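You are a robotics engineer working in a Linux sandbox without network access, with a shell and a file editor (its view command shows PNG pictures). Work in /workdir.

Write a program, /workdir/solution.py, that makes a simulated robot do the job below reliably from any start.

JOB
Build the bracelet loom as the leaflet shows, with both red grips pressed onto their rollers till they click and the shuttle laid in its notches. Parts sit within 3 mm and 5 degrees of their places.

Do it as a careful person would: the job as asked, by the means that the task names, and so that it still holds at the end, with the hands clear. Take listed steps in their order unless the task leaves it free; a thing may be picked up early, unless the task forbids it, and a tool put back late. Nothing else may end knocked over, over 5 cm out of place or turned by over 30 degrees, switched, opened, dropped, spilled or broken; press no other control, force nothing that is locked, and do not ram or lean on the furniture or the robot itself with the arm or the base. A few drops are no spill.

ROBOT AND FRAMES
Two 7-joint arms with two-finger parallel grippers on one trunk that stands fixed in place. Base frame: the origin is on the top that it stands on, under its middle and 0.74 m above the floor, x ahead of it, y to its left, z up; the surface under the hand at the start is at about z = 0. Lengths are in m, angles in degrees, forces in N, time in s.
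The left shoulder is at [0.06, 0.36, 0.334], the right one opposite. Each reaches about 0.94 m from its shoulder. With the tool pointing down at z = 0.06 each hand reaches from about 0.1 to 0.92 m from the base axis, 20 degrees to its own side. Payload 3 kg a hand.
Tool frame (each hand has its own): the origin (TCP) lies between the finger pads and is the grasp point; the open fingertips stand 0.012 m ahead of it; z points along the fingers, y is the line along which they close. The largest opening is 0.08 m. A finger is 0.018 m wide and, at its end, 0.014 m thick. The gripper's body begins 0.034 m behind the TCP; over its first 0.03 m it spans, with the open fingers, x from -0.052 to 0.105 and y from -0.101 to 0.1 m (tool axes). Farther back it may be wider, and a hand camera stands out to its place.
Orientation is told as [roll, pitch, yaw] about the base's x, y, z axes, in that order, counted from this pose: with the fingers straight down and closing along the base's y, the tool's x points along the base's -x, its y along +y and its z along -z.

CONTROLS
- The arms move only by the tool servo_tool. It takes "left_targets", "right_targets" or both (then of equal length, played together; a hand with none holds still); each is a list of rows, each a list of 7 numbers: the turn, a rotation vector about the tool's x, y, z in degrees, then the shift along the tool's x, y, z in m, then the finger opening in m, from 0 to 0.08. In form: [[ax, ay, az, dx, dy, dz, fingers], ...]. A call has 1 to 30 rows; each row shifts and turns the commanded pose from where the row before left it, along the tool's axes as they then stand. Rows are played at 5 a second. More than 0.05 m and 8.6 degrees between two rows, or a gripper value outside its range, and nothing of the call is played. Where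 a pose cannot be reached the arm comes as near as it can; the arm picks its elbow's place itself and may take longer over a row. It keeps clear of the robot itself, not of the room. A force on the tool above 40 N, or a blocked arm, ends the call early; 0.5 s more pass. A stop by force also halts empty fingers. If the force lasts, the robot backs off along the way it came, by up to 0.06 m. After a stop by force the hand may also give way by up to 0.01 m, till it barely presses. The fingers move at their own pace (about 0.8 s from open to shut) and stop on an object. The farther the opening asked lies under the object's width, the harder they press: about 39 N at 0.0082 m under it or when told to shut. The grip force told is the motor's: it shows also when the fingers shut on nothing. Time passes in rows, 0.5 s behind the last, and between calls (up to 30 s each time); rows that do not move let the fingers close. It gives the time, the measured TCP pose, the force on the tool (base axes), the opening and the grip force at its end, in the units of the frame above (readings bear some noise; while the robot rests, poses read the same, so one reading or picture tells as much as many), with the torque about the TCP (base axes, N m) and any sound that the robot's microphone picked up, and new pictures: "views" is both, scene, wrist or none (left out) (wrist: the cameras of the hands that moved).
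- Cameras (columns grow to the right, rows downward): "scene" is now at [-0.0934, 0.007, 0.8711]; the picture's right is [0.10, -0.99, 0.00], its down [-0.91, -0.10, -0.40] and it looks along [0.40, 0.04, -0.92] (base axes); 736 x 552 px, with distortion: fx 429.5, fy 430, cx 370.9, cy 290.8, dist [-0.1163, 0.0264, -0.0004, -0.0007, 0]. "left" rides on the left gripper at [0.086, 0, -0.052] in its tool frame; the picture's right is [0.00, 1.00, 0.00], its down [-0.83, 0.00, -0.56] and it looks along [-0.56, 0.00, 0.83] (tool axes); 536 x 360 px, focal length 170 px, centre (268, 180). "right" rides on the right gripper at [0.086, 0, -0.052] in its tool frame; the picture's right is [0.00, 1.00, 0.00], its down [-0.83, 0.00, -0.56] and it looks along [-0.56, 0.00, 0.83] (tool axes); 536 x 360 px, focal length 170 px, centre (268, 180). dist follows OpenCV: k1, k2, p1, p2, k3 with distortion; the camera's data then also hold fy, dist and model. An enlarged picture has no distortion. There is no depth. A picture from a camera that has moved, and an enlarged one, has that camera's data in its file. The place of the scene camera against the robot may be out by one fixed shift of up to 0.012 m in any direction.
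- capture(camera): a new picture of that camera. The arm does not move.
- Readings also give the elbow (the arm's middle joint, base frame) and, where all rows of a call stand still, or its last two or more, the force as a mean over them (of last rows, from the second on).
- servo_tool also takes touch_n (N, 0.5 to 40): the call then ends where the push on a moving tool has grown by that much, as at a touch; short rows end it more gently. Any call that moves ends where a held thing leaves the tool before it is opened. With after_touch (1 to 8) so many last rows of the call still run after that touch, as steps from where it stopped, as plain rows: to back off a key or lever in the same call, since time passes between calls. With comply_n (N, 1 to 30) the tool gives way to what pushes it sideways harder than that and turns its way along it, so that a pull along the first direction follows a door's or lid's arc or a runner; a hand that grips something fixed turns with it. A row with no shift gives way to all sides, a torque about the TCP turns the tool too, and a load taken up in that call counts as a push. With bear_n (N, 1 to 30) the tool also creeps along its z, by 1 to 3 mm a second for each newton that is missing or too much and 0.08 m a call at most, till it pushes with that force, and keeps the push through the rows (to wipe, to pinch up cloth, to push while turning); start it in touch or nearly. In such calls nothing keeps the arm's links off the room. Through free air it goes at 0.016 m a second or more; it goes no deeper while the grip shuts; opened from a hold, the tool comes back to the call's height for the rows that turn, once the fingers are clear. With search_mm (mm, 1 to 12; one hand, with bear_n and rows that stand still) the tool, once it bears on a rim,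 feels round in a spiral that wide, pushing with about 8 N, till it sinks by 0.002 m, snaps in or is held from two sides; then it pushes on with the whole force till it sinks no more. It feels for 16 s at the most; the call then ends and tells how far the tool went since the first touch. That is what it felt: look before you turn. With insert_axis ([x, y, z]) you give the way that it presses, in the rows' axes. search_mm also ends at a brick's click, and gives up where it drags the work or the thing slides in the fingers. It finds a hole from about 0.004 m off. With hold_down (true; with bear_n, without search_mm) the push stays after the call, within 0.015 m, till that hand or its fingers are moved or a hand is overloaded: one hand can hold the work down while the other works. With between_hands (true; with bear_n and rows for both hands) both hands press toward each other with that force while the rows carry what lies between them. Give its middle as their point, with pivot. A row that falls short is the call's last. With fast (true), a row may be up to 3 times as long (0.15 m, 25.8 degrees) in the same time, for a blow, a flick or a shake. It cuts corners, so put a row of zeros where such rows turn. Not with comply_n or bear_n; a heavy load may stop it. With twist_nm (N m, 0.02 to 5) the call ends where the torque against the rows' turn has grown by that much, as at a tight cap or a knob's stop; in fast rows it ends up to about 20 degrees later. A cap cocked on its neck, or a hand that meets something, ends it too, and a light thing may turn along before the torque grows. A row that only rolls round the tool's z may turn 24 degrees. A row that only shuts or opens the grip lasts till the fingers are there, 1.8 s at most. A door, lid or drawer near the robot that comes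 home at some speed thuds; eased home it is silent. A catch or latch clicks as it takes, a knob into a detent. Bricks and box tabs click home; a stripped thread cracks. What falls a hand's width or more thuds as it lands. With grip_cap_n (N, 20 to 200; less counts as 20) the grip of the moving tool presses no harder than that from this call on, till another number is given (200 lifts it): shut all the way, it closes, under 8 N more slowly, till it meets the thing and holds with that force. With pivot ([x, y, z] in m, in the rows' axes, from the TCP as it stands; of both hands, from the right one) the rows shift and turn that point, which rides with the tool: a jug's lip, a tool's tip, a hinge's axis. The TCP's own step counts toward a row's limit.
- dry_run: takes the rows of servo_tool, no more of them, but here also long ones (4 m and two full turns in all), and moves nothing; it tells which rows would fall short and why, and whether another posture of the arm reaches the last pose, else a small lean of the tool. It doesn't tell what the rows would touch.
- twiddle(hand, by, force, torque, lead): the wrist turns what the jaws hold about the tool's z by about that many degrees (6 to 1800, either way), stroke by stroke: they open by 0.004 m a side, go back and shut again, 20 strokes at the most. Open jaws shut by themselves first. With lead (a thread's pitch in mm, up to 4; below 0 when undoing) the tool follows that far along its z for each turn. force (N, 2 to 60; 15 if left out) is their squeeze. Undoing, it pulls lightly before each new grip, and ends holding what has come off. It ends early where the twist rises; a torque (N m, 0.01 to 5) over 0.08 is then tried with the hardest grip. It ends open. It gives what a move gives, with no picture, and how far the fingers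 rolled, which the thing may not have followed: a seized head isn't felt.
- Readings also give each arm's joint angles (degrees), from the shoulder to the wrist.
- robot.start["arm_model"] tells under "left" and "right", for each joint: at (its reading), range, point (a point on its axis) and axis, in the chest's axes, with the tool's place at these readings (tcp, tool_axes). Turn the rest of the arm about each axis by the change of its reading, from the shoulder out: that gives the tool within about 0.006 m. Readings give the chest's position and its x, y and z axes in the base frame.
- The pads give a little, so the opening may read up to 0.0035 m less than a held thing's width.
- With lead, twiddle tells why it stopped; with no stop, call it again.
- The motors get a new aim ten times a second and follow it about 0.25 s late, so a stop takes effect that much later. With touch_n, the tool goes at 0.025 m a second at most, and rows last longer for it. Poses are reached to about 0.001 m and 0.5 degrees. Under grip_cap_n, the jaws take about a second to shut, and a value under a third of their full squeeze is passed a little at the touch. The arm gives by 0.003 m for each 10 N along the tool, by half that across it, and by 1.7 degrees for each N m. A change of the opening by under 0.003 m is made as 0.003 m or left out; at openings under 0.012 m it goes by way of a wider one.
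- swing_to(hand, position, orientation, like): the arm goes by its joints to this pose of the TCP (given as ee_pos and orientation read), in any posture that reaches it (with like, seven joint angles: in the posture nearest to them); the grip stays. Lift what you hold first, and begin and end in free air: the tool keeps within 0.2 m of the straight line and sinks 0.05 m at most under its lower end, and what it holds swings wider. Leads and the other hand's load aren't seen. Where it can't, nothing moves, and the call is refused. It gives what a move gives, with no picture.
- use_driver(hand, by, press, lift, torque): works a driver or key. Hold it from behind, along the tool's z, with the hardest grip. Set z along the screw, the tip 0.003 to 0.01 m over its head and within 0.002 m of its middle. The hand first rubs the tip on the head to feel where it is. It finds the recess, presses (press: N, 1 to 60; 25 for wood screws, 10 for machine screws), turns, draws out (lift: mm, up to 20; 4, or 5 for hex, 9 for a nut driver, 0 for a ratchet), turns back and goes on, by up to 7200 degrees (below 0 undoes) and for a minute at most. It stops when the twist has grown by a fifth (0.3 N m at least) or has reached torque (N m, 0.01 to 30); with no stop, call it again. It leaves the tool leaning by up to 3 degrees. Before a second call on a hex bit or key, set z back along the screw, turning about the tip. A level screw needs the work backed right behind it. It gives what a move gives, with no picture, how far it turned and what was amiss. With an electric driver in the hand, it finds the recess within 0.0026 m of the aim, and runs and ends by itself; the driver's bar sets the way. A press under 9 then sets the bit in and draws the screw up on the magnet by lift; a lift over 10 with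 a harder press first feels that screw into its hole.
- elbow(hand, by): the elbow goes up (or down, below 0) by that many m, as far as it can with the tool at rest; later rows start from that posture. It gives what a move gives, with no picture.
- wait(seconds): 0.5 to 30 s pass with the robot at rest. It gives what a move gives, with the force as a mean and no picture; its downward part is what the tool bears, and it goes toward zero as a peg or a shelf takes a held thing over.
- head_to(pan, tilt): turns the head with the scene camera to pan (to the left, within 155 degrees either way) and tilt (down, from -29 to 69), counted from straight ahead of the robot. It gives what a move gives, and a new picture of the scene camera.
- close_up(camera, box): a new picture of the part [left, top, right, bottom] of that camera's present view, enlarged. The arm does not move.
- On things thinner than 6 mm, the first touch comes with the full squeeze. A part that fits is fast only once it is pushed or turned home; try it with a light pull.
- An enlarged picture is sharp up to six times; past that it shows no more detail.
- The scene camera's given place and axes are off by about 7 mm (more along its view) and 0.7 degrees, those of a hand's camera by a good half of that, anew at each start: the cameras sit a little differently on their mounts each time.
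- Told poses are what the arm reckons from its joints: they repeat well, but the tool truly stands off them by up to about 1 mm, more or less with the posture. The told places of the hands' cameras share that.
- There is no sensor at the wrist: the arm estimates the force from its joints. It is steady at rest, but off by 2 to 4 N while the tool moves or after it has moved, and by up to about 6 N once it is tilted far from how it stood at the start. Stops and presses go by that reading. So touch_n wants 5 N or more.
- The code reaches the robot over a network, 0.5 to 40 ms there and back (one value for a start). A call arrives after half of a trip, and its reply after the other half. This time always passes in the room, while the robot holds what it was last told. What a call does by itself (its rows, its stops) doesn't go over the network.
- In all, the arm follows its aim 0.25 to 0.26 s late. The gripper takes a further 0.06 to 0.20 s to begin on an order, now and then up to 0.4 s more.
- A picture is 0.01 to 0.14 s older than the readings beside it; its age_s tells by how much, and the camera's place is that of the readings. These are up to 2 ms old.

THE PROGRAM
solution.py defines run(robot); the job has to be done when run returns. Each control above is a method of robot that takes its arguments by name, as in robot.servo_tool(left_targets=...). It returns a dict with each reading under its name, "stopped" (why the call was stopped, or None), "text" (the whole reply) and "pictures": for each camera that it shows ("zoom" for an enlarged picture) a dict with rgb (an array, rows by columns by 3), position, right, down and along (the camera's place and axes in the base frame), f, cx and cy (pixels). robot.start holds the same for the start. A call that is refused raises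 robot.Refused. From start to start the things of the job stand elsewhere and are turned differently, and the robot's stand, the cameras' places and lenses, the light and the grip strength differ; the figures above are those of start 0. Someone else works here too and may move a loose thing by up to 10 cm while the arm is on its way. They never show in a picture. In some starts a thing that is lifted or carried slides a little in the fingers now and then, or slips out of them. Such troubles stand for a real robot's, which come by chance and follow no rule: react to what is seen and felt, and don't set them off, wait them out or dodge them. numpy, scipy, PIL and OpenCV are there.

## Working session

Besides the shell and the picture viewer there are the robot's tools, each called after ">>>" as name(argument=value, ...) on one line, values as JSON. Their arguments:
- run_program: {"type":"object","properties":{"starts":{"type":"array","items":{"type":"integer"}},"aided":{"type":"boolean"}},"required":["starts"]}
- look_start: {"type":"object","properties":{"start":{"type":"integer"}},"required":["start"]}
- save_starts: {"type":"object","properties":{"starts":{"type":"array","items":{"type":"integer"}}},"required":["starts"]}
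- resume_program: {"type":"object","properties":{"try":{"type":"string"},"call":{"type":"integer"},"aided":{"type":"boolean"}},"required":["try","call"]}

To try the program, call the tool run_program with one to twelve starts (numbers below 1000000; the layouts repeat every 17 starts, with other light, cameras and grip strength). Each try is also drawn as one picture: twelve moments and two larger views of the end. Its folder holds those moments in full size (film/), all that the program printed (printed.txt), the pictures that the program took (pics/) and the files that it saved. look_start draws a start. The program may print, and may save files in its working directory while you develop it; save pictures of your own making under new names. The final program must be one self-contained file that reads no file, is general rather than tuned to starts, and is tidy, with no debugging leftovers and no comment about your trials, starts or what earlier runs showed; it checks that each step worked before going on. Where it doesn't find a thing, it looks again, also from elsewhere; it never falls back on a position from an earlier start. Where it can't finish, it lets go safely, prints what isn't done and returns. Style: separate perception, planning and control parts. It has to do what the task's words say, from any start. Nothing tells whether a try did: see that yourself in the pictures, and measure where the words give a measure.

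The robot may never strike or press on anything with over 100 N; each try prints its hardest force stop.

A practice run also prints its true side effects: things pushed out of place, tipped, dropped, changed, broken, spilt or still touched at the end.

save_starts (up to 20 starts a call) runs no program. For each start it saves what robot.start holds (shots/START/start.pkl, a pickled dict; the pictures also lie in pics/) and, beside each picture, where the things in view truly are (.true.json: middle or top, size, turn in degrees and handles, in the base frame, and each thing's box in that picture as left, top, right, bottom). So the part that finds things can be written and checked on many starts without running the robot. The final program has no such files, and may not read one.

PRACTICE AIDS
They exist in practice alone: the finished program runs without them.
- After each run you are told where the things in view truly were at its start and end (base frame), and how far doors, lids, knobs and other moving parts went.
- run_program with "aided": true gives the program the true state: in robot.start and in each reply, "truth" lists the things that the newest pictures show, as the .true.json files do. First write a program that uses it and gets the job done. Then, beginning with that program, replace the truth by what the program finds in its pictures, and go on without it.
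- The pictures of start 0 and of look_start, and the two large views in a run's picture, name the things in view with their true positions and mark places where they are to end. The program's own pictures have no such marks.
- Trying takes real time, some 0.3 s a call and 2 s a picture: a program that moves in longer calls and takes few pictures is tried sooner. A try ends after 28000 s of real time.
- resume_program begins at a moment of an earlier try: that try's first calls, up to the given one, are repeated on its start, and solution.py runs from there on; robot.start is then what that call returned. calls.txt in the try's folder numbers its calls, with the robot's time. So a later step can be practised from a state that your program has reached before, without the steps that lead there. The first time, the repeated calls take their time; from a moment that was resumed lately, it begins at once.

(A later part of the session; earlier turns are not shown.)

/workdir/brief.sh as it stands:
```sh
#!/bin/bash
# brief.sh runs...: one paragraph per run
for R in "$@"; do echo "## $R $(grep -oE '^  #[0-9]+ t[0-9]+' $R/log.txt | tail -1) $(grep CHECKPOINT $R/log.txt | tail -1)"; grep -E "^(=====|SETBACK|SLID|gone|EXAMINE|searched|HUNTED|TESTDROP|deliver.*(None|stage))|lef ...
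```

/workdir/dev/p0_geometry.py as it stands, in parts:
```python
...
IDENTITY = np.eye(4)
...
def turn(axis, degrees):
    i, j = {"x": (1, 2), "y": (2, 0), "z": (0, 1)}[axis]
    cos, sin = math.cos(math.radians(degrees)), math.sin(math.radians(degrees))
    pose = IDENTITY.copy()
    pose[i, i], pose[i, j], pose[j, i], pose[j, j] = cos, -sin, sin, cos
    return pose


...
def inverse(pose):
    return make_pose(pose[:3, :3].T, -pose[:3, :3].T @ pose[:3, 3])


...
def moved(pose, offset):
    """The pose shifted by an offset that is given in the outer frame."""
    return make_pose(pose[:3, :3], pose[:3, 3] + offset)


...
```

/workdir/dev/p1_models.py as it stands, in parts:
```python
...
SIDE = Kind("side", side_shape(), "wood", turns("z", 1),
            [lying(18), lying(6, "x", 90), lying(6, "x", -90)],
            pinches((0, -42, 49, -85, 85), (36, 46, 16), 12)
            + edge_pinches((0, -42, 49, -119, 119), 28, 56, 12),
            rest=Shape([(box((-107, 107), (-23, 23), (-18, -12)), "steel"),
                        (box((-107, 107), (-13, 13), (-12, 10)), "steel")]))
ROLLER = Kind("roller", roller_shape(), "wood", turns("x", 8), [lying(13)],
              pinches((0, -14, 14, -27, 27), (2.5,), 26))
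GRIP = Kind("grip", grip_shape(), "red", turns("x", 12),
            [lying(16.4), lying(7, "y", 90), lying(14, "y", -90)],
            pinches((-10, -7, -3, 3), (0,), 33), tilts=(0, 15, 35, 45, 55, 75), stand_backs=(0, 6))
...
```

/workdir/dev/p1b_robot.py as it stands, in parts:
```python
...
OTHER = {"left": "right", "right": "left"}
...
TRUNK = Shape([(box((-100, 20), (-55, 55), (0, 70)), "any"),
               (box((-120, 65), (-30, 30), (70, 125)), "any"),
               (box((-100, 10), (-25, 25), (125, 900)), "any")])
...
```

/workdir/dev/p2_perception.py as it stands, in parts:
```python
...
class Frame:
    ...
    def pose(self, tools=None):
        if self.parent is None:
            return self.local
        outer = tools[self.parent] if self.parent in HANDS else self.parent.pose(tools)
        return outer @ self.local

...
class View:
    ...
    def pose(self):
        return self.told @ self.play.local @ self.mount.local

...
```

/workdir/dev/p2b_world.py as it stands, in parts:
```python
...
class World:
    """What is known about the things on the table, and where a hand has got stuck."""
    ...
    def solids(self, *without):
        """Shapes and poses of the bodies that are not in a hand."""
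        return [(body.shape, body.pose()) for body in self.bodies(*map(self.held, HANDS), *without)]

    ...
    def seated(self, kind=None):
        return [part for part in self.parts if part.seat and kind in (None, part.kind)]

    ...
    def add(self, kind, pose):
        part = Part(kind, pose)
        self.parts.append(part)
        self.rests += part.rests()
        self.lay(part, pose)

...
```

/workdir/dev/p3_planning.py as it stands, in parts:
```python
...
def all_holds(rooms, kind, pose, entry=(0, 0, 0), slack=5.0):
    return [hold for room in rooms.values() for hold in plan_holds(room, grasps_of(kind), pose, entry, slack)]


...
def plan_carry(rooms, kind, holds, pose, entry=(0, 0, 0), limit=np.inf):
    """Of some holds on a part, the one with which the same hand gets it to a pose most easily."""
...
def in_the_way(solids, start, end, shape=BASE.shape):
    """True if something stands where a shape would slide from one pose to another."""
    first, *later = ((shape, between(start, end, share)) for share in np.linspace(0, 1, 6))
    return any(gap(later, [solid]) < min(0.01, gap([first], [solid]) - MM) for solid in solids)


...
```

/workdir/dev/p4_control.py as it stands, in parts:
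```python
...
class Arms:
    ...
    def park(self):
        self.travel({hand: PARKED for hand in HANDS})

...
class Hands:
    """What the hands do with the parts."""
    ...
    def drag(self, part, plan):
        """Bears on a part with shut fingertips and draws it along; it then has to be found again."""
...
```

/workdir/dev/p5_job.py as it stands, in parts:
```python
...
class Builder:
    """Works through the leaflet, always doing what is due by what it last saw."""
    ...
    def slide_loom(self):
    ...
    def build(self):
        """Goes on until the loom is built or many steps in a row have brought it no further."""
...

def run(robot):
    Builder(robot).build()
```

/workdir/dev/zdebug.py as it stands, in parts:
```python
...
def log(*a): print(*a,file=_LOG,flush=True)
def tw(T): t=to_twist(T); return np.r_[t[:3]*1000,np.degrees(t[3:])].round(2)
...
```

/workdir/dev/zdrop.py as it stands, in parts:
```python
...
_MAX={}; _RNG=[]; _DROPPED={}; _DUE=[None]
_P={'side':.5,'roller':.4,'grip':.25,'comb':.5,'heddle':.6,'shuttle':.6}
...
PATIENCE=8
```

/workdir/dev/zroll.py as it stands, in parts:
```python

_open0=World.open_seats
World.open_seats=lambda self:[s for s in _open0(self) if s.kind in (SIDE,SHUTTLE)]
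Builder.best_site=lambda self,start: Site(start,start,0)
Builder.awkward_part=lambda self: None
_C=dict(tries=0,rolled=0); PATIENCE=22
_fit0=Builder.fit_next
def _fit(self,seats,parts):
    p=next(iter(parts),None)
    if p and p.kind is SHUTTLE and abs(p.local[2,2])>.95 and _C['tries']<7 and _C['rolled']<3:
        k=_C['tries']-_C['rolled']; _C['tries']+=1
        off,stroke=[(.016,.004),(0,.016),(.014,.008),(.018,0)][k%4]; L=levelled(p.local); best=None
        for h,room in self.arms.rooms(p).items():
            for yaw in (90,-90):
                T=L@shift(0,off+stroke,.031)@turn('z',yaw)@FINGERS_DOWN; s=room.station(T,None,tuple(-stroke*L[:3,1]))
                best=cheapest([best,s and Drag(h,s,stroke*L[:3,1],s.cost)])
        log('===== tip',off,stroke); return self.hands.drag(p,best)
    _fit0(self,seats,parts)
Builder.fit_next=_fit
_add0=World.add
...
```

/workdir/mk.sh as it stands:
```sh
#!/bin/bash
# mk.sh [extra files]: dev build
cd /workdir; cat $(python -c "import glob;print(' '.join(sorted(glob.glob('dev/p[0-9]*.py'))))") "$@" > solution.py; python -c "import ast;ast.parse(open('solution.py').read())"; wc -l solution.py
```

```bash
cd /workdir; python - <<'E'
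import textwrap
roll=open('dev/zroll.py').read().replace("        log('===== tip',off,stroke); return self.hands.drag(p,best)","        if best: log('===== tip',off,stroke); return self.hands.drag(p,best)").replace("[(.016,.004),(0,.016),(.014,.008),(.018,0)]","[(.016,.004),(-.016,-.004),(.015,.005),(.017,.003)]")
drop=open('dev/zdrop.py').read()+'''
_P.update(side=0,roller=.7,grip=.6); _MAX.update(roller=2,grip=2); PATIENCE=12
_open0=World.open_seats
World.open_seats=lambda self:[s for s in _open0(self) if s.kind in (SIDE,ROLLER,GRIP)]
'''
move='''
_open0=World.open_seats
World.open_seats=lambda self:[s for s in _open0(self) if s.kind in (SIDE,ROLLER,GRIP)]
_M=set(); _ins0=Hands.insert
def _ins(self,hand,seat,station):
    w=self.world; n=len(w.seated())
    if n in (1,3) and n not in _M:
        _M.add(n); known=w.base.local; o=OTHER[hand]; things=w.solids(w.base,*w.seated())+[(TRUNK,IDENTITY)]
        rooms=self.arms.rooms(w.base,*w.seated()); side=w.seated(SIDE)[0]; holds=[h for h in all_holds(rooms,SIDE,side.pose()) if h.hand==o]
        R=np.random.default_rng(n)
        for k in range(200):
            end=moved(known@turn('z',R.uniform(-15,15)),(.08-k*.0003)*turn('z',R.uniform(0,360))[:3,0])
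            r=not in_the_way(things,known,end) and plan_carry(rooms,SIDE,holds,end@side.local)
            if r:
                log('===== secret',tw(inverse(known)@end).round()); self.slide_loom(side,r,end); self.arms.park(); w.base.local=known; break
    _ins0(self,hand,seat,station)
Hands.insert=_ins
'''
open('dev/zmix.py','w').write(f'''

def run(robot):
    c=[t['centre'][:2] for t in robot.start['truth'] if t['name']=='loom base'][0]
    near=lambda *ps: any(np.linalg.norm(np.subtract(c,p))<.008 for p in ps)
    exec({roll!r} if near((.346,-.077),(.255,-.031)) else {move!r} if near((.233,.06),(.369,.035)) else {drop!r},globals())
    Builder(robot).build()
''')
E
./mk.sh dev/zdebug.py dev/zmix.py
```

```text
2946 solution.py
```

>>> run_program(starts=[35,42,37,39,34,38,43,46], aided=true)

```text
start 35: the program ran to its end; ended at 262 s after 197 calls; force stops 0; side effects: none; picture: runs/037_start35/film.png
truly, at the start (base frame, m): loom base middle [0.346, -0.077, 0.011], turned -94.0 degrees; loom side middle [0.421, 0.219, 0.04], turned -94.0 degrees; warp roller middle [0.302, -0.42, 0.013], turned -82.0 degrees; warp comb middle [0.342, -0.301, 0.022], turned -92.0 degrees; loom side middle [0.485, 0.215, 0.04], turned -94.0 degrees; warp roller middle [0.507, -0.443, 0.013], turned -97.0 degrees; warp comb middle [0.392, -0.303, 0.022], turned -92.0 degrees; heddle middle [0.447, -0.305, 0.042], turned -92.0 degrees; shuttle middle [0.206, 0.253, 0.009], turned 84.0 degrees; roller grip middle [0.42, -0.524, 0.011], turned -82.0 degrees; roller grip middle [0.223, -0.103, 0.011], turned 77.0 degrees; parts rest middle [0.395, -0.303, 0.009], turned -92.0 degrees; leaflet middle [0.614, -0.156, 0.133], turned -87.0 degrees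; parts rest middle [0.453, 0.217, 0.014], turned -94.0 degrees
truly, at the end (base frame, m): loom base middle [0.346, -0.077, 0.011], turned -94.0 degrees; loom side middle [0.302, -0.074, 0.044], turned 86.0 degrees; warp roller middle [0.302, -0.42, 0.013], turned -82.0 degrees; warp comb middle [0.342, -0.301, 0.022], turned -92.0 degrees; loom side middle [0.392, -0.08, 0.044], turned 86.0 degrees; warp roller middle [0.507, -0.443, 0.013], turned -97.0 degrees; warp comb middle [0.392, -0.303, 0.022], turned -92.0 degrees; heddle middle [0.447, -0.305, 0.042], turned -92.0 degrees; shuttle middle [0.35, -0.052, 0.074], turned 176.0 degrees; roller grip middle [0.42, -0.524, 0.011], turned -82.0 degrees; roller grip middle [0.223, -0.103, 0.011], turned 77.0 degrees; parts rest middle [0.395, -0.303, 0.009], turned -92.0 degrees
The loom is built.

start 42: the program ran to its end; ended at 611 s after 364 calls; force stops 0; side effects: none; picture: runs/037_start42/film.png
truly, at the start (base frame, m): loom base middle [0.255, -0.031, 0.011], turned -62.0 degrees; loom side middle [0.385, 0.272, 0.04], turned -81.0 degrees; warp roller middle [0.413, -0.419, 0.013], turned -94.0 degrees; warp comb middle [0.33, -0.321, 0.022], turned -93.0 degrees; loom side middle [0.45, 0.282, 0.04], turned -81.0 degrees; warp roller middle [0.233, -0.409, 0.013], turned -102.0 degrees; warp comb middle [0.38, -0.323, 0.022], turned -93.0 degrees; heddle middle [0.435, -0.326, 0.042], turned -93.0 degrees; shuttle middle [0.246, 0.268, 0.009], turned -67.0 degrees; roller grip middle [0.44, -0.198, 0.011], turned 39.0 degrees; roller grip middle [0.382, -0.602, 0.011], turned 166.0 degrees; leaflet middle [0.611, -0.04, 0.133], turned -90.0 degrees; parts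 rest middle [0.382, -0.323, 0.009], turned -93.0 degrees; parts rest middle [0.418, 0.277, 0.014], turned -81.0 degrees
truly, at the end (base frame, m): loom base middle [0.255, -0.031, 0.011], turned -62.0 degrees; loom side middle [0.215, -0.052, 0.044], turned 118.0 degrees; warp roller middle [0.413, -0.419, 0.013], turned -94.0 degrees; warp comb middle [0.33, -0.321, 0.022], turned -93.0 degrees; loom side middle [0.294, -0.01, 0.044], turned 118.0 degrees; warp roller middle [0.233, -0.409, 0.013], turned -102.0 degrees; warp comb middle [0.38, -0.323, 0.022], turned -93.0 degrees; heddle middle [0.435, -0.326, 0.042], turned -93.0 degrees; shuttle middle [0.242, -0.009, 0.074], turned -152.0 degrees; roller grip middle [0.44, -0.198, 0.011], turned 39.0 degrees; roller grip middle [0.382, -0.602, 0.011], turned 166.0 degrees; parts rest middle [0.382, -0.323, 0.009], turned -93.0 degrees; parts rest middle [0.417, 0.277, 0.014], turned -81.0 degrees
The loom is built.

start 37: the program ran to its end; ended at 720 s after 500 calls; force stops 0; side effects: none; picture: runs/037_start37/film.png
truly, at the start (base frame, m): loom base middle [0.233, 0.06, 0.011], turned 76.0 degrees; loom side middle [0.418, 0.403, 0.04], turned -100.0 degrees; warp roller middle [0.413, -0.329, 0.013], turned -80.0 degrees; warp comb middle [0.322, -0.223, 0.022], turned -86.0 degrees; loom side middle [0.483, 0.392, 0.04], turned -100.0 degrees; warp roller middle [0.301, -0.42, 0.013], turned -70.0 degrees; warp comb middle [0.372, -0.219, 0.022], turned -86.0 degrees; heddle middle [0.427, -0.216, 0.042], turned -86.0 degrees; shuttle middle [0.243, 0.286, 0.009], turned 146.0 degrees; roller grip middle [0.414, -0.086, 0.011], turned 111.0 degrees; roller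 grip middle [0.341, -0.499, 0.011], turned -50.0 degrees; leaflet middle [0.634, 0.05, 0.133], turned -90.0 degrees; parts rest middle [0.375, -0.219, 0.009], turned -86.0 degrees; parts rest middle [0.45, 0.397, 0.014], turned -100.0 degrees
truly, at the end (base frame, m): loom base middle [0.24, -0.002, 0.011], turned 85.0 degrees; loom side middle [0.285, -0.006, 0.044], turned 85.0 degrees; warp roller middle [0.239, -0.107, 0.057], turned 85.0 degrees; warp comb middle [0.322, -0.223, 0.022], turned -86.0 degrees; loom side middle [0.195, 0.002, 0.044], turned 85.0 degrees; warp roller middle [0.257, 0.102, 0.057], turned 85.0 degrees; warp comb middle [0.372, -0.219, 0.022], turned -86.0 degrees; heddle middle [0.427, -0.216, 0.042], turned -86.0 degrees; shuttle middle [0.243, 0.286, 0.009], turned 146.0 degrees; roller grip middle [0.313, 0.097, 0.057], turned -95.0 degrees; roller grip middle [0.295, -0.113, 0.057], turned 85.0 degrees; parts rest middle [0.45, 0.397, 0.014], turned -100.0 degrees
The loom is built.

start 39: the program ran to its end; ended at 663 s after 451 calls; force stops 0; side effects: none; picture: runs/037_start39/film.png
truly, at the start (base frame, m): loom base middle [0.369, 0.035, 0.011], turned -78.0 degrees; loom side middle [0.41, 0.343, 0.04], turned -97.0 degrees; warp roller middle [0.421, -0.325, 0.013], turned -87.0 degrees; warp comb middle [0.368, -0.221, 0.022], turned -86.0 degrees; loom side middle [0.475, 0.335, 0.04], turned -97.0 degrees; warp roller middle [0.405, -0.421, 0.013], turned -86.0 degrees; warp comb middle [0.418, -0.218, 0.022], turned -86.0 degrees; heddle middle [0.472, -0.214, 0.042], turned -86.0 degrees; shuttle middle [0.189, 0.043, 0.009], turned 32.0 degrees; roller grip middle [0.167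, -0.203, 0.011], turned -143.0 degrees; roller grip middle [0.212, -0.312, 0.011], turned -16.0 degrees; leaflet middle [0.626, 0.046, 0.133], turned -89.0 degrees; parts rest middle [0.42, -0.218, 0.009], turned -86.0 degrees; parts rest middle [0.443, 0.339, 0.014], turned -97.0 degrees
truly, at the end (base frame, m): loom base middle [0.364, 0.031, 0.011], turned -78.0 degrees; loom side middle [0.32, 0.022, 0.044], turned -78.0 degrees; warp roller middle [0.335, 0.133, 0.057], turned -78.0 degrees; warp comb middle [0.368, -0.221, 0.022], turned -86.0 degrees; loom side middle [0.409, 0.041, 0.044], turned -78.0 degrees; warp roller middle [0.379, -0.072, 0.057], turned -78.0 degrees; warp comb middle [0.418, -0.218, 0.022], turned -86.0 degrees; heddle middle [0.472, -0.214, 0.042], turned -86.0 degrees; shuttle middle [0.189, 0.043, 0.009], turned 32.0 degrees; roller grip middle [0.28, 0.121, 0.057], turned 102.0 degrees; roller grip middle [0.323, -0.084, 0.057], turned -78.0 degrees; parts rest middle [0.443, 0.339, 0.014], turned -97.0 degrees
The loom is built.

start 34: the program ran to its end; ended at 849 s after 557 calls; force stops 0; side effects: none; picture: runs/037_start34/film.png
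truly, at the start (base frame, m): loom base middle [0.225, 0.032, 0.011], turned 176.0 degrees; loom side middle [0.391, 0.31, 0.04], turned -69.0 degrees; warp roller middle [0.326, -0.308, 0.013], turned -105.0 degrees; warp comb middle [0.323, -0.193, 0.022], turned -78.0 degrees; loom side middle [0.451, 0.333, 0.04], turned -69.0 degrees; warp roller middle [0.369, -0.399, 0.013], turned -98.0 degrees; warp comb middle [0.372, -0.183, 0.022], turned -78.0 degrees; heddle middle [0.426, -0.171, 0.042], turned -78.0 degrees; shuttle middle [0.075, 0.21, 0.009], turned -38.0 degrees; roller grip middle [0.247, -0.089, 0.011], turned -89.0 degrees; roller grip middle [0.149, -0.113, 0.011], turned 160.0 degrees; parts rest middle [0.421, 0.321, 0.014], turned -69.0 degrees; leaflet middle [0.634, 0.05, 0.133], turned -90.0 degrees; parts rest middle [0.374, -0.182, 0.009], turned -78.0 degrees
truly, at the end (base frame, m): loom base middle [0.264, 0.048, 0.011], turned 177.0 degrees; loom side middle [0.266, 0.093, 0.044], turned 177.0 degrees; warp roller middle [0.159, 0.062, 0.057], turned -3.0 degrees; warp comb middle [0.323, -0.193, 0.022], turned -78.0 degrees; loom side middle [0.261, 0.003, 0.044], turned 177.0 degrees; warp roller middle [0.369, 0.05, 0.057], turned 177.0 degrees; warp comb middle [0.373, -0.187, 0.022], turned -78.0 degrees; heddle middle [0.425, -0.168, 0.042], turned -78.0 degrees; shuttle middle [0.269, 0.219, 0.009], turned -34.0 degrees; roller grip middle [0.372, 0.106, 0.057], turned -3.0 degrees; roller grip middle [0.162, 0.118, 0.057], turned 177.0 degrees; parts rest middle [0.421, 0.321, 0.014], turned -69.0 degrees
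The loom is built.

start 38: the program ran to its end; ended at 640 s after 412 calls; force stops 0; side effects: loom comb is still touched; picture: runs/037_start38/film.png
truly, at the start (base frame, m): loom base middle [0.212, -0.138, 0.011], turned -173.0 degrees; loom side middle [0.341, 0.204, 0.04], turned -90.0 degrees; warp roller middle [0.38, -0.419, 0.013], turned -95.0 degrees; warp comb middle [0.33, -0.312, 0.022], turned -96.0 degrees; loom side middle [0.406, 0.204, 0.04], turned -90.0 degrees; warp roller middle [0.31, -0.503, 0.013], turned -123.0 degrees; warp comb middle [0.379, -0.317, 0.022], turned -96.0 degrees; heddle middle [0.434, -0.324, 0.042], turned -96.0 degrees; shuttle middle [0.159, 0.071, 0.009], turned -119.0 degrees; roller grip middle [0.398, -0.086, 0.011], turned 97.0 degrees; roller grip middle [0.24, -0.291, 0.011], turned -142.0 degrees; leaflet middle [0.58, -0.026, 0.133], turned -89.0 degrees; parts rest middle [0.382, -0.318, 0.009], turned -96.0 degrees
truly, at the end (base frame, m): loom base middle [0.274, -0.098, 0.011], turned -137.0 degrees; loom side middle [0.244, -0.065, 0.044], turned -136.0 degrees; warp roller middle [0.346, -0.02, 0.057], turned -136.0 degrees; warp comb middle [0.33, -0.312, 0.022], turned -96.0 degrees; loom side middle [0.305, -0.131, 0.044], turned -137.0 degrees; warp roller middle [0.404, -0.343, 0.019], turned 170.0 degrees; warp comb middle [0.423, -0.433, 0.392], turned -147.0 degrees; heddle middle [0.435, -0.323, 0.042], turned -96.0 degrees; shuttle middle [0.159, 0.071, 0.009], turned -119.0 degrees; roller grip middle [0.48, 0.444, 0.016], turned -180.0 degrees; roller grip middle [0.24, -0.291, 0.011], turned -142.0 degrees; parts rest middle [0.383, -0.318, 0.009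], turned -96.0 degrees
Not done: the right roller is not fitted; the left grip is n

start 43: the program ran to its end; ended at 1288 s after 679 calls; force stops 0; side effects: none; picture: runs/037_start43/film.png
truly, at the start (base frame, m): loom base middle [0.21, -0.017, 0.011], turned 53.0 degrees; loom side middle [0.245, 0.312, 0.04], turned -87.0 degrees; warp roller middle [0.251, -0.38, 0.013], turned -89.0 degrees; warp comb middle [0.293, -0.26, 0.022], turned -72.0 degrees; loom side middle [0.31, 0.315, 0.04], turned -87.0 degrees; warp roller middle [0.439, -0.362, 0.013], turned -71.0 degrees; warp comb middle [0.341, -0.245, 0.022], turned -72.0 degrees; heddle middle [0.393, -0.228, 0.042], turned -72.0 degrees; shuttle middle [0.149, 0.237, 0.009], turned 76.0 degrees; roller grip middle [0.165, -0.301, 0.011], turned 163.0 degrees; roller grip middle [0.36, -0.499, 0.011], turned -10.0 degrees; leaflet middle [0.55, -0.037, 0.133], turned -91.0 degrees; parts rest middle [0.343, -0.244, 0.009], turned -72.0 degrees
truly, at the end (base frame, m): loom base middle [0.251, -0.014, 0.011], turned 75.0 degrees; loom side middle [0.208, -0.002, 0.044], turned 75.0 degrees; warp roller middle [0.231, -0.117, 0.057], turned -105.0 degrees; warp comb middle [0.377, -0.052, 0.003], turned 100.0 degrees; loom side middle [0.295, -0.025, 0.044], turned 75.0 degrees; warp roller middle [0.286, 0.086, 0.057], turned 75.0 degrees; warp comb middle [0.48, -0.472, 0.016], turned 90.0 degrees; heddle middle [0.394, -0.228, 0.042], turned -72.0 degrees; shuttle middle [0.169, 0.208, 0.009], turned -135.0 degrees; roller grip middle [0.16, -0.314, 0.011], turned 168.0 degrees; roller grip middle [0.341, 0.072, 0.057], turned 75.0 degrees; parts rest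 middle [0.277, 0.313, 0.014], turned -87.0 degrees
Not done: the left grip is not fitted

start 46: the program ran to its end; ended at 1018 s after 659 calls; force stops 0; side effects: none; picture: runs/037_start46/film.png
truly, at the start (base frame, m): loom base middle [0.201, -0.113, 0.011], turned -179.0 degrees; loom side middle [0.378, 0.152, 0.04], turned -87.0 degrees; warp roller middle [0.446, -0.524, 0.013], turned -76.0 degrees; warp comb middle [0.248, -0.436, 0.022], turned -71.0 degrees; loom side middle [0.442, 0.156, 0.04], turned -87.0 degrees; warp roller middle [0.293, -0.61, 0.013], turned -97.0 degrees; warp comb middle [0.296, -0.42, 0.022], turned -71.0 degrees; heddle middle [0.348, -0.402, 0.042], turned -71.0 degrees; shuttle middle [0.25, 0.267, 0.009], turned -16.0 degrees; roller grip middle [0.206, -0.251, 0.011], turned 71.0 degrees; roller grip middle [0.406, -0.156, 0.011], turned -34.0 degrees; parts rest middle [0.298, -0.419, 0.009], turned -71.0 degrees; leaflet middle [0.617, -0.134, 0.133], turned -86.0 degrees; parts rest middle [0.41, 0.154, 0.014], turned -87.0 degrees
truly, at the end (base frame, m): loom base middle [0.24, -0.117, 0.011], turned -157.0 degrees; loom side middle [0.257, -0.159, 0.044], turned -157.0 degrees; warp roller middle [0.14, -0.15, 0.057], turned -157.0 degrees; warp comb middle [0.248, -0.436, 0.022], turned -71.0 degrees; loom side middle [0.222, -0.076, 0.044], turned -157.0 degrees; warp roller middle [0.333, -0.07, 0.057], turned -157.0 degrees; warp comb middle [0.296, -0.42, 0.022], turned -71.0 degrees; heddle middle [0.348, -0.402, 0.042], turned -71.0 degrees; shuttle middle [0.25, 0.267, 0.009], turned -16.0 degrees; roller grip middle [0.311, -0.018, 0.057], turned -157.0 degrees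; roller grip middle [0.118, -0.098, 0.057], turned 23.0 degrees; parts rest middle [0.298, -0.419, 0.009], turned -71.0 degrees
The loom is built.
```

```bash
cd /workdir; ./brief.sh runs/037_* | sed -E 's/HUNTED heddle [0-9] 0.[012][0-9]? [^;]*;/x;/g; s/shuttle/sh/g'
```

```text
## runs/037_start34   #557 t849 CHECKPOINT 543 cpu 248
clear sh R True;stage;DROP#80;HUNTED sh 4 0.78 [-0.3 -0.4 0.4] z0.009 tilt0;back side L 0.3;front side L 1.1;slide;L roller L 0.6;TESTDROP;HUNTED roller 4 0.72 [ 0.1 -0.6 -0.8] z0.019 tilt90;L roller R 1.2;TESTDROP;HUNTED roller 4 0.65 [0.5 1.5 0. ] z0.013 tilt90;L roller L 1.3;drag roller R 0.2 [-7. 39. 0.];HUNTED roller 4 0.74 [-0.2 -0.5 -0.2] z0.016 tilt95;R roller R 4.5 lean 7;L grip L 7.6 lean 35;squeeze L grip 1.0;R grip R 8.6 lean 45;squeeze R grip 3.1;
## runs/037_start35   #197 t262 CHECKPOINT 183 cpu 48
back side L 0.6;front side L 0.6;SLID;sh R 3.9;
## runs/037_start37   #500 t720 CHECKPOINT 486 cpu 170
front side L 0.2;back side L 1.7 lean 15;secret [ -5. -80. 0. 0. 0. 0.];! loom is not seen where it was;L roller R 1.6;R roller R 3.6 lean 15;secret [-55. 58. 0. 0. 0. 9.];! loom is not seen where it was;L grip R 5.6 lean 45;squeeze L grip 1.5;R grip R 5.9 lean 45;! grip is not where it was;HUNTED grip 4 0.79 [-0.6 -0.3 0.5] z0.011 tilt0;R grip R 9.5;stage;R grip L 5.9 lean 35;squeeze R grip 1.4;
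## runs/037_start38   #376 t615 CHECKPOINT 410 cpu 275
clear grip L True;stage;back side L 0.3;front side L 1.0 lean 15;2x slide;L roller R 2.5;TESTDROP;HUNTED roller 2 0.77 [ 0.6 -0.4 -0. ] z0.013 tilt90;L roller R 1.7 lean 15;TESTDROP;HUNTED roller 4 0.73 [-0.8 -0.9 -0.4] z0.019 tilt90;L roller R 3.9 lean 15;clear comb L False;letgo;!re is no room to put the comb down;TESTDROP;HUNTED comb 4 0.79 [-0.2 -0.1 -0.1] z0.027 tilt11;clear comb R False;letgo;!re is no room to put the comb down;letgo;!re is no room to put the comb down;letgo;!re is no room to put the comb down;letgo;!re is no room to put the comb down;letgo;!re is no room to put the comb down;letgo;!re is no room to put the comb down;letgo;!re is no room to put the comb down;letgo;!re is no room to put the comb down;letgo;!re is no room to put the comb down;letgo;!re is no room to put the comb down;
## runs/037_start39   #451 t663 CHECKPOINT 437 cpu 172
back side L 0.1;front side L 0.1;secret [-22. 68. 0. 0. 0. -9.];! loom is not seen where it was;R roller R 0.2;L roller R 0.9;secret [ 36. -71. 0. 0. 0. 9.];! loom is not seen where it was;SLID;R grip L 6.9 lean 35;squeeze R grip 1.2;L grip R 8.7 lean 45;squeeze L grip 1.0;
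## runs/037_start42   #364 t610 CHECKPOINT 350 cpu 167
HUNTED roller 2 0.66 [ 1.4 -0.1 -0. ] z0.013 tilt90;front side L 0.3;back side L 0.5;tip 0.016 0.004;HUNTED sh 4 0.81 [ 0.1 -0. 0.9] z0.01 tilt45;drag sh R 0.3 [ 39. -92. 0.];HUNTED sh 4 0.8 [ 0.3 -0.5 0.4] z0.009 tilt0;tip 0.016 0.004;HUNTED sh 4 0.87 [ 0.6 0.1 -1.3] z0.01 tilt45;drag sh R 0.2 [ 77. -64. 0.];HUNTED sh 4 0.75 [ 0.1 -0.6 0.4] z0.009 tilt0;tip 0.016 0.004;HUNTED sh 4 0.85 [-0.4 0.4 -0.5] z0.01 tilt45;as if flat;sh R 3.7;! R fingers did not close on the part;sh R 4.9 lean 30;! sh has been moved;sh L 0.6;
## runs/037_start43   #652 t1002 CHECKPOINT 678 cpu 1721
clear sh R True;stage;TESTDROP;HUNTED sh 4 0.82 [0.3 0.1 0.4] z0.009 tilt180;front side R 0.6;back side R 3.1 lean 15;slide;R roller R 2.3;L roller L 3.2 lean 15;TESTDROP;HUNTED roller 4 0.81 [-0.1 -0.9 -0. ] z0.013 tilt90;clear comb L False;letgo;TESTDROP;HUNTED comb 4 0.78 [-0.2 0.2 -0. ] z0.003 tilt90;L roller L 2.6;! R hand was stopped: out of reach;TESTDROP;HUNTED roller 4 0.8 [ 0.2 -0.7 1.2] z0.018 tilt100;clear comb R False;letgo;HUNTED comb 2 0.8 [-0.2 -0.4 0.6] z0.016 tilt0;L roller L 4.4 lean 10;L grip R 6.1 lean 45;TESTDROP;HUNTED grip 2 0.78 [ 0. -0.1 0.5] z0.011 tilt0;L grip R 7.3 lean 55;TESTDROP;HUNTED grip 0 0.8 [-0.4 0.2 0.5] z0.011 tilt0;R grip L 10.3 lean 35;stage;R grip L 0.4;squeeze R grip 1.3;L grip R 10.3 lean 55;! R hand touched something on its way in;L grip R 13.2 lean 55;! R hand touched something on its way in;L grip R 16.2 lean 55;! R hand touched something on its way in;9x ! part that is due cannot be got at;
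## runs/037_start46   #659 t1017 CHECKPOINT 645 cpu 349
HUNTED comb 2 0.67 [0.3 0.7 0. ] z0.022 tilt0;clear grip R True;stage;TESTDROP;HUNTED grip 4 0.49 [ 0.2 0.1 -0.3] z0.033 tilt0;clear grip R True;TESTDROP;HUNTED grip 4 0.48 [0.6 1.7 0.9] z0.033 tilt0;clear grip L True;stage;front side L 0.3;back side L 0.4;searched -1.19;slide;L roller R 1.0;TESTDROP;HUNTED roller 2 0.78 [ 1.4 -1.4 -0. ] z0.013 tilt90;L roller R 1.0;TESTDROP;HUNTED roller 2 0.8 [ 1.2 -1.1 -0. ] z0.013 tilt90;L roller R 0.9;R roller R 5.7;stage;R roller L 2.4 lean 15;R grip L 2.6;! grip has been moved;L grip R 6.2 lean 35;squeeze L grip 1.1;EXAMINE L roller 0.78 [ -0.01 -0.14 -0.06 -10.29 -0.24 0.12];R grip R 11.9 lean 55;stage;R grip L 2.6;squeeze R grip 5.2;
```

```bash
cd /workdir && ls && wc -l dev/p*.py && cat mk.sh && ls runs | tail -20
```

```text
brief.sh
ctx.sh
dev
emb.py
last.sh
mk.sh
mont.py
old
pics
runs
sheet.sh
shots
solution.py
start0
   189 dev/p0_geometry.py
   210 dev/p1_models.py
   101 dev/p1b_robot.py
   489 dev/p2_perception.py
   240 dev/p2b_world.py
   691 dev/p3_planning.py
   690 dev/p4_control.py
   250 dev/p5_job.py
  2860 total
#!/bin/bash
# mk.sh [extra files]: dev build
cd /workdir; cat $(python -c "import glob;print(' '.join(sorted(glob.glob('dev/p[0-9]*.py'))))") "$@" > solution.py; python -c "import ast;ast.parse(open('solution.py').read())"; wc -l solution.py
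031_start10
032_start15
033_start4
034_start34
034_start37
034_start40
034_start42
034_start47
034_start48
035_start35
035_start39
036_start39
037_start34
037_start35
037_start37
037_start38
037_start39
037_start42
037_start43
037_start46
```

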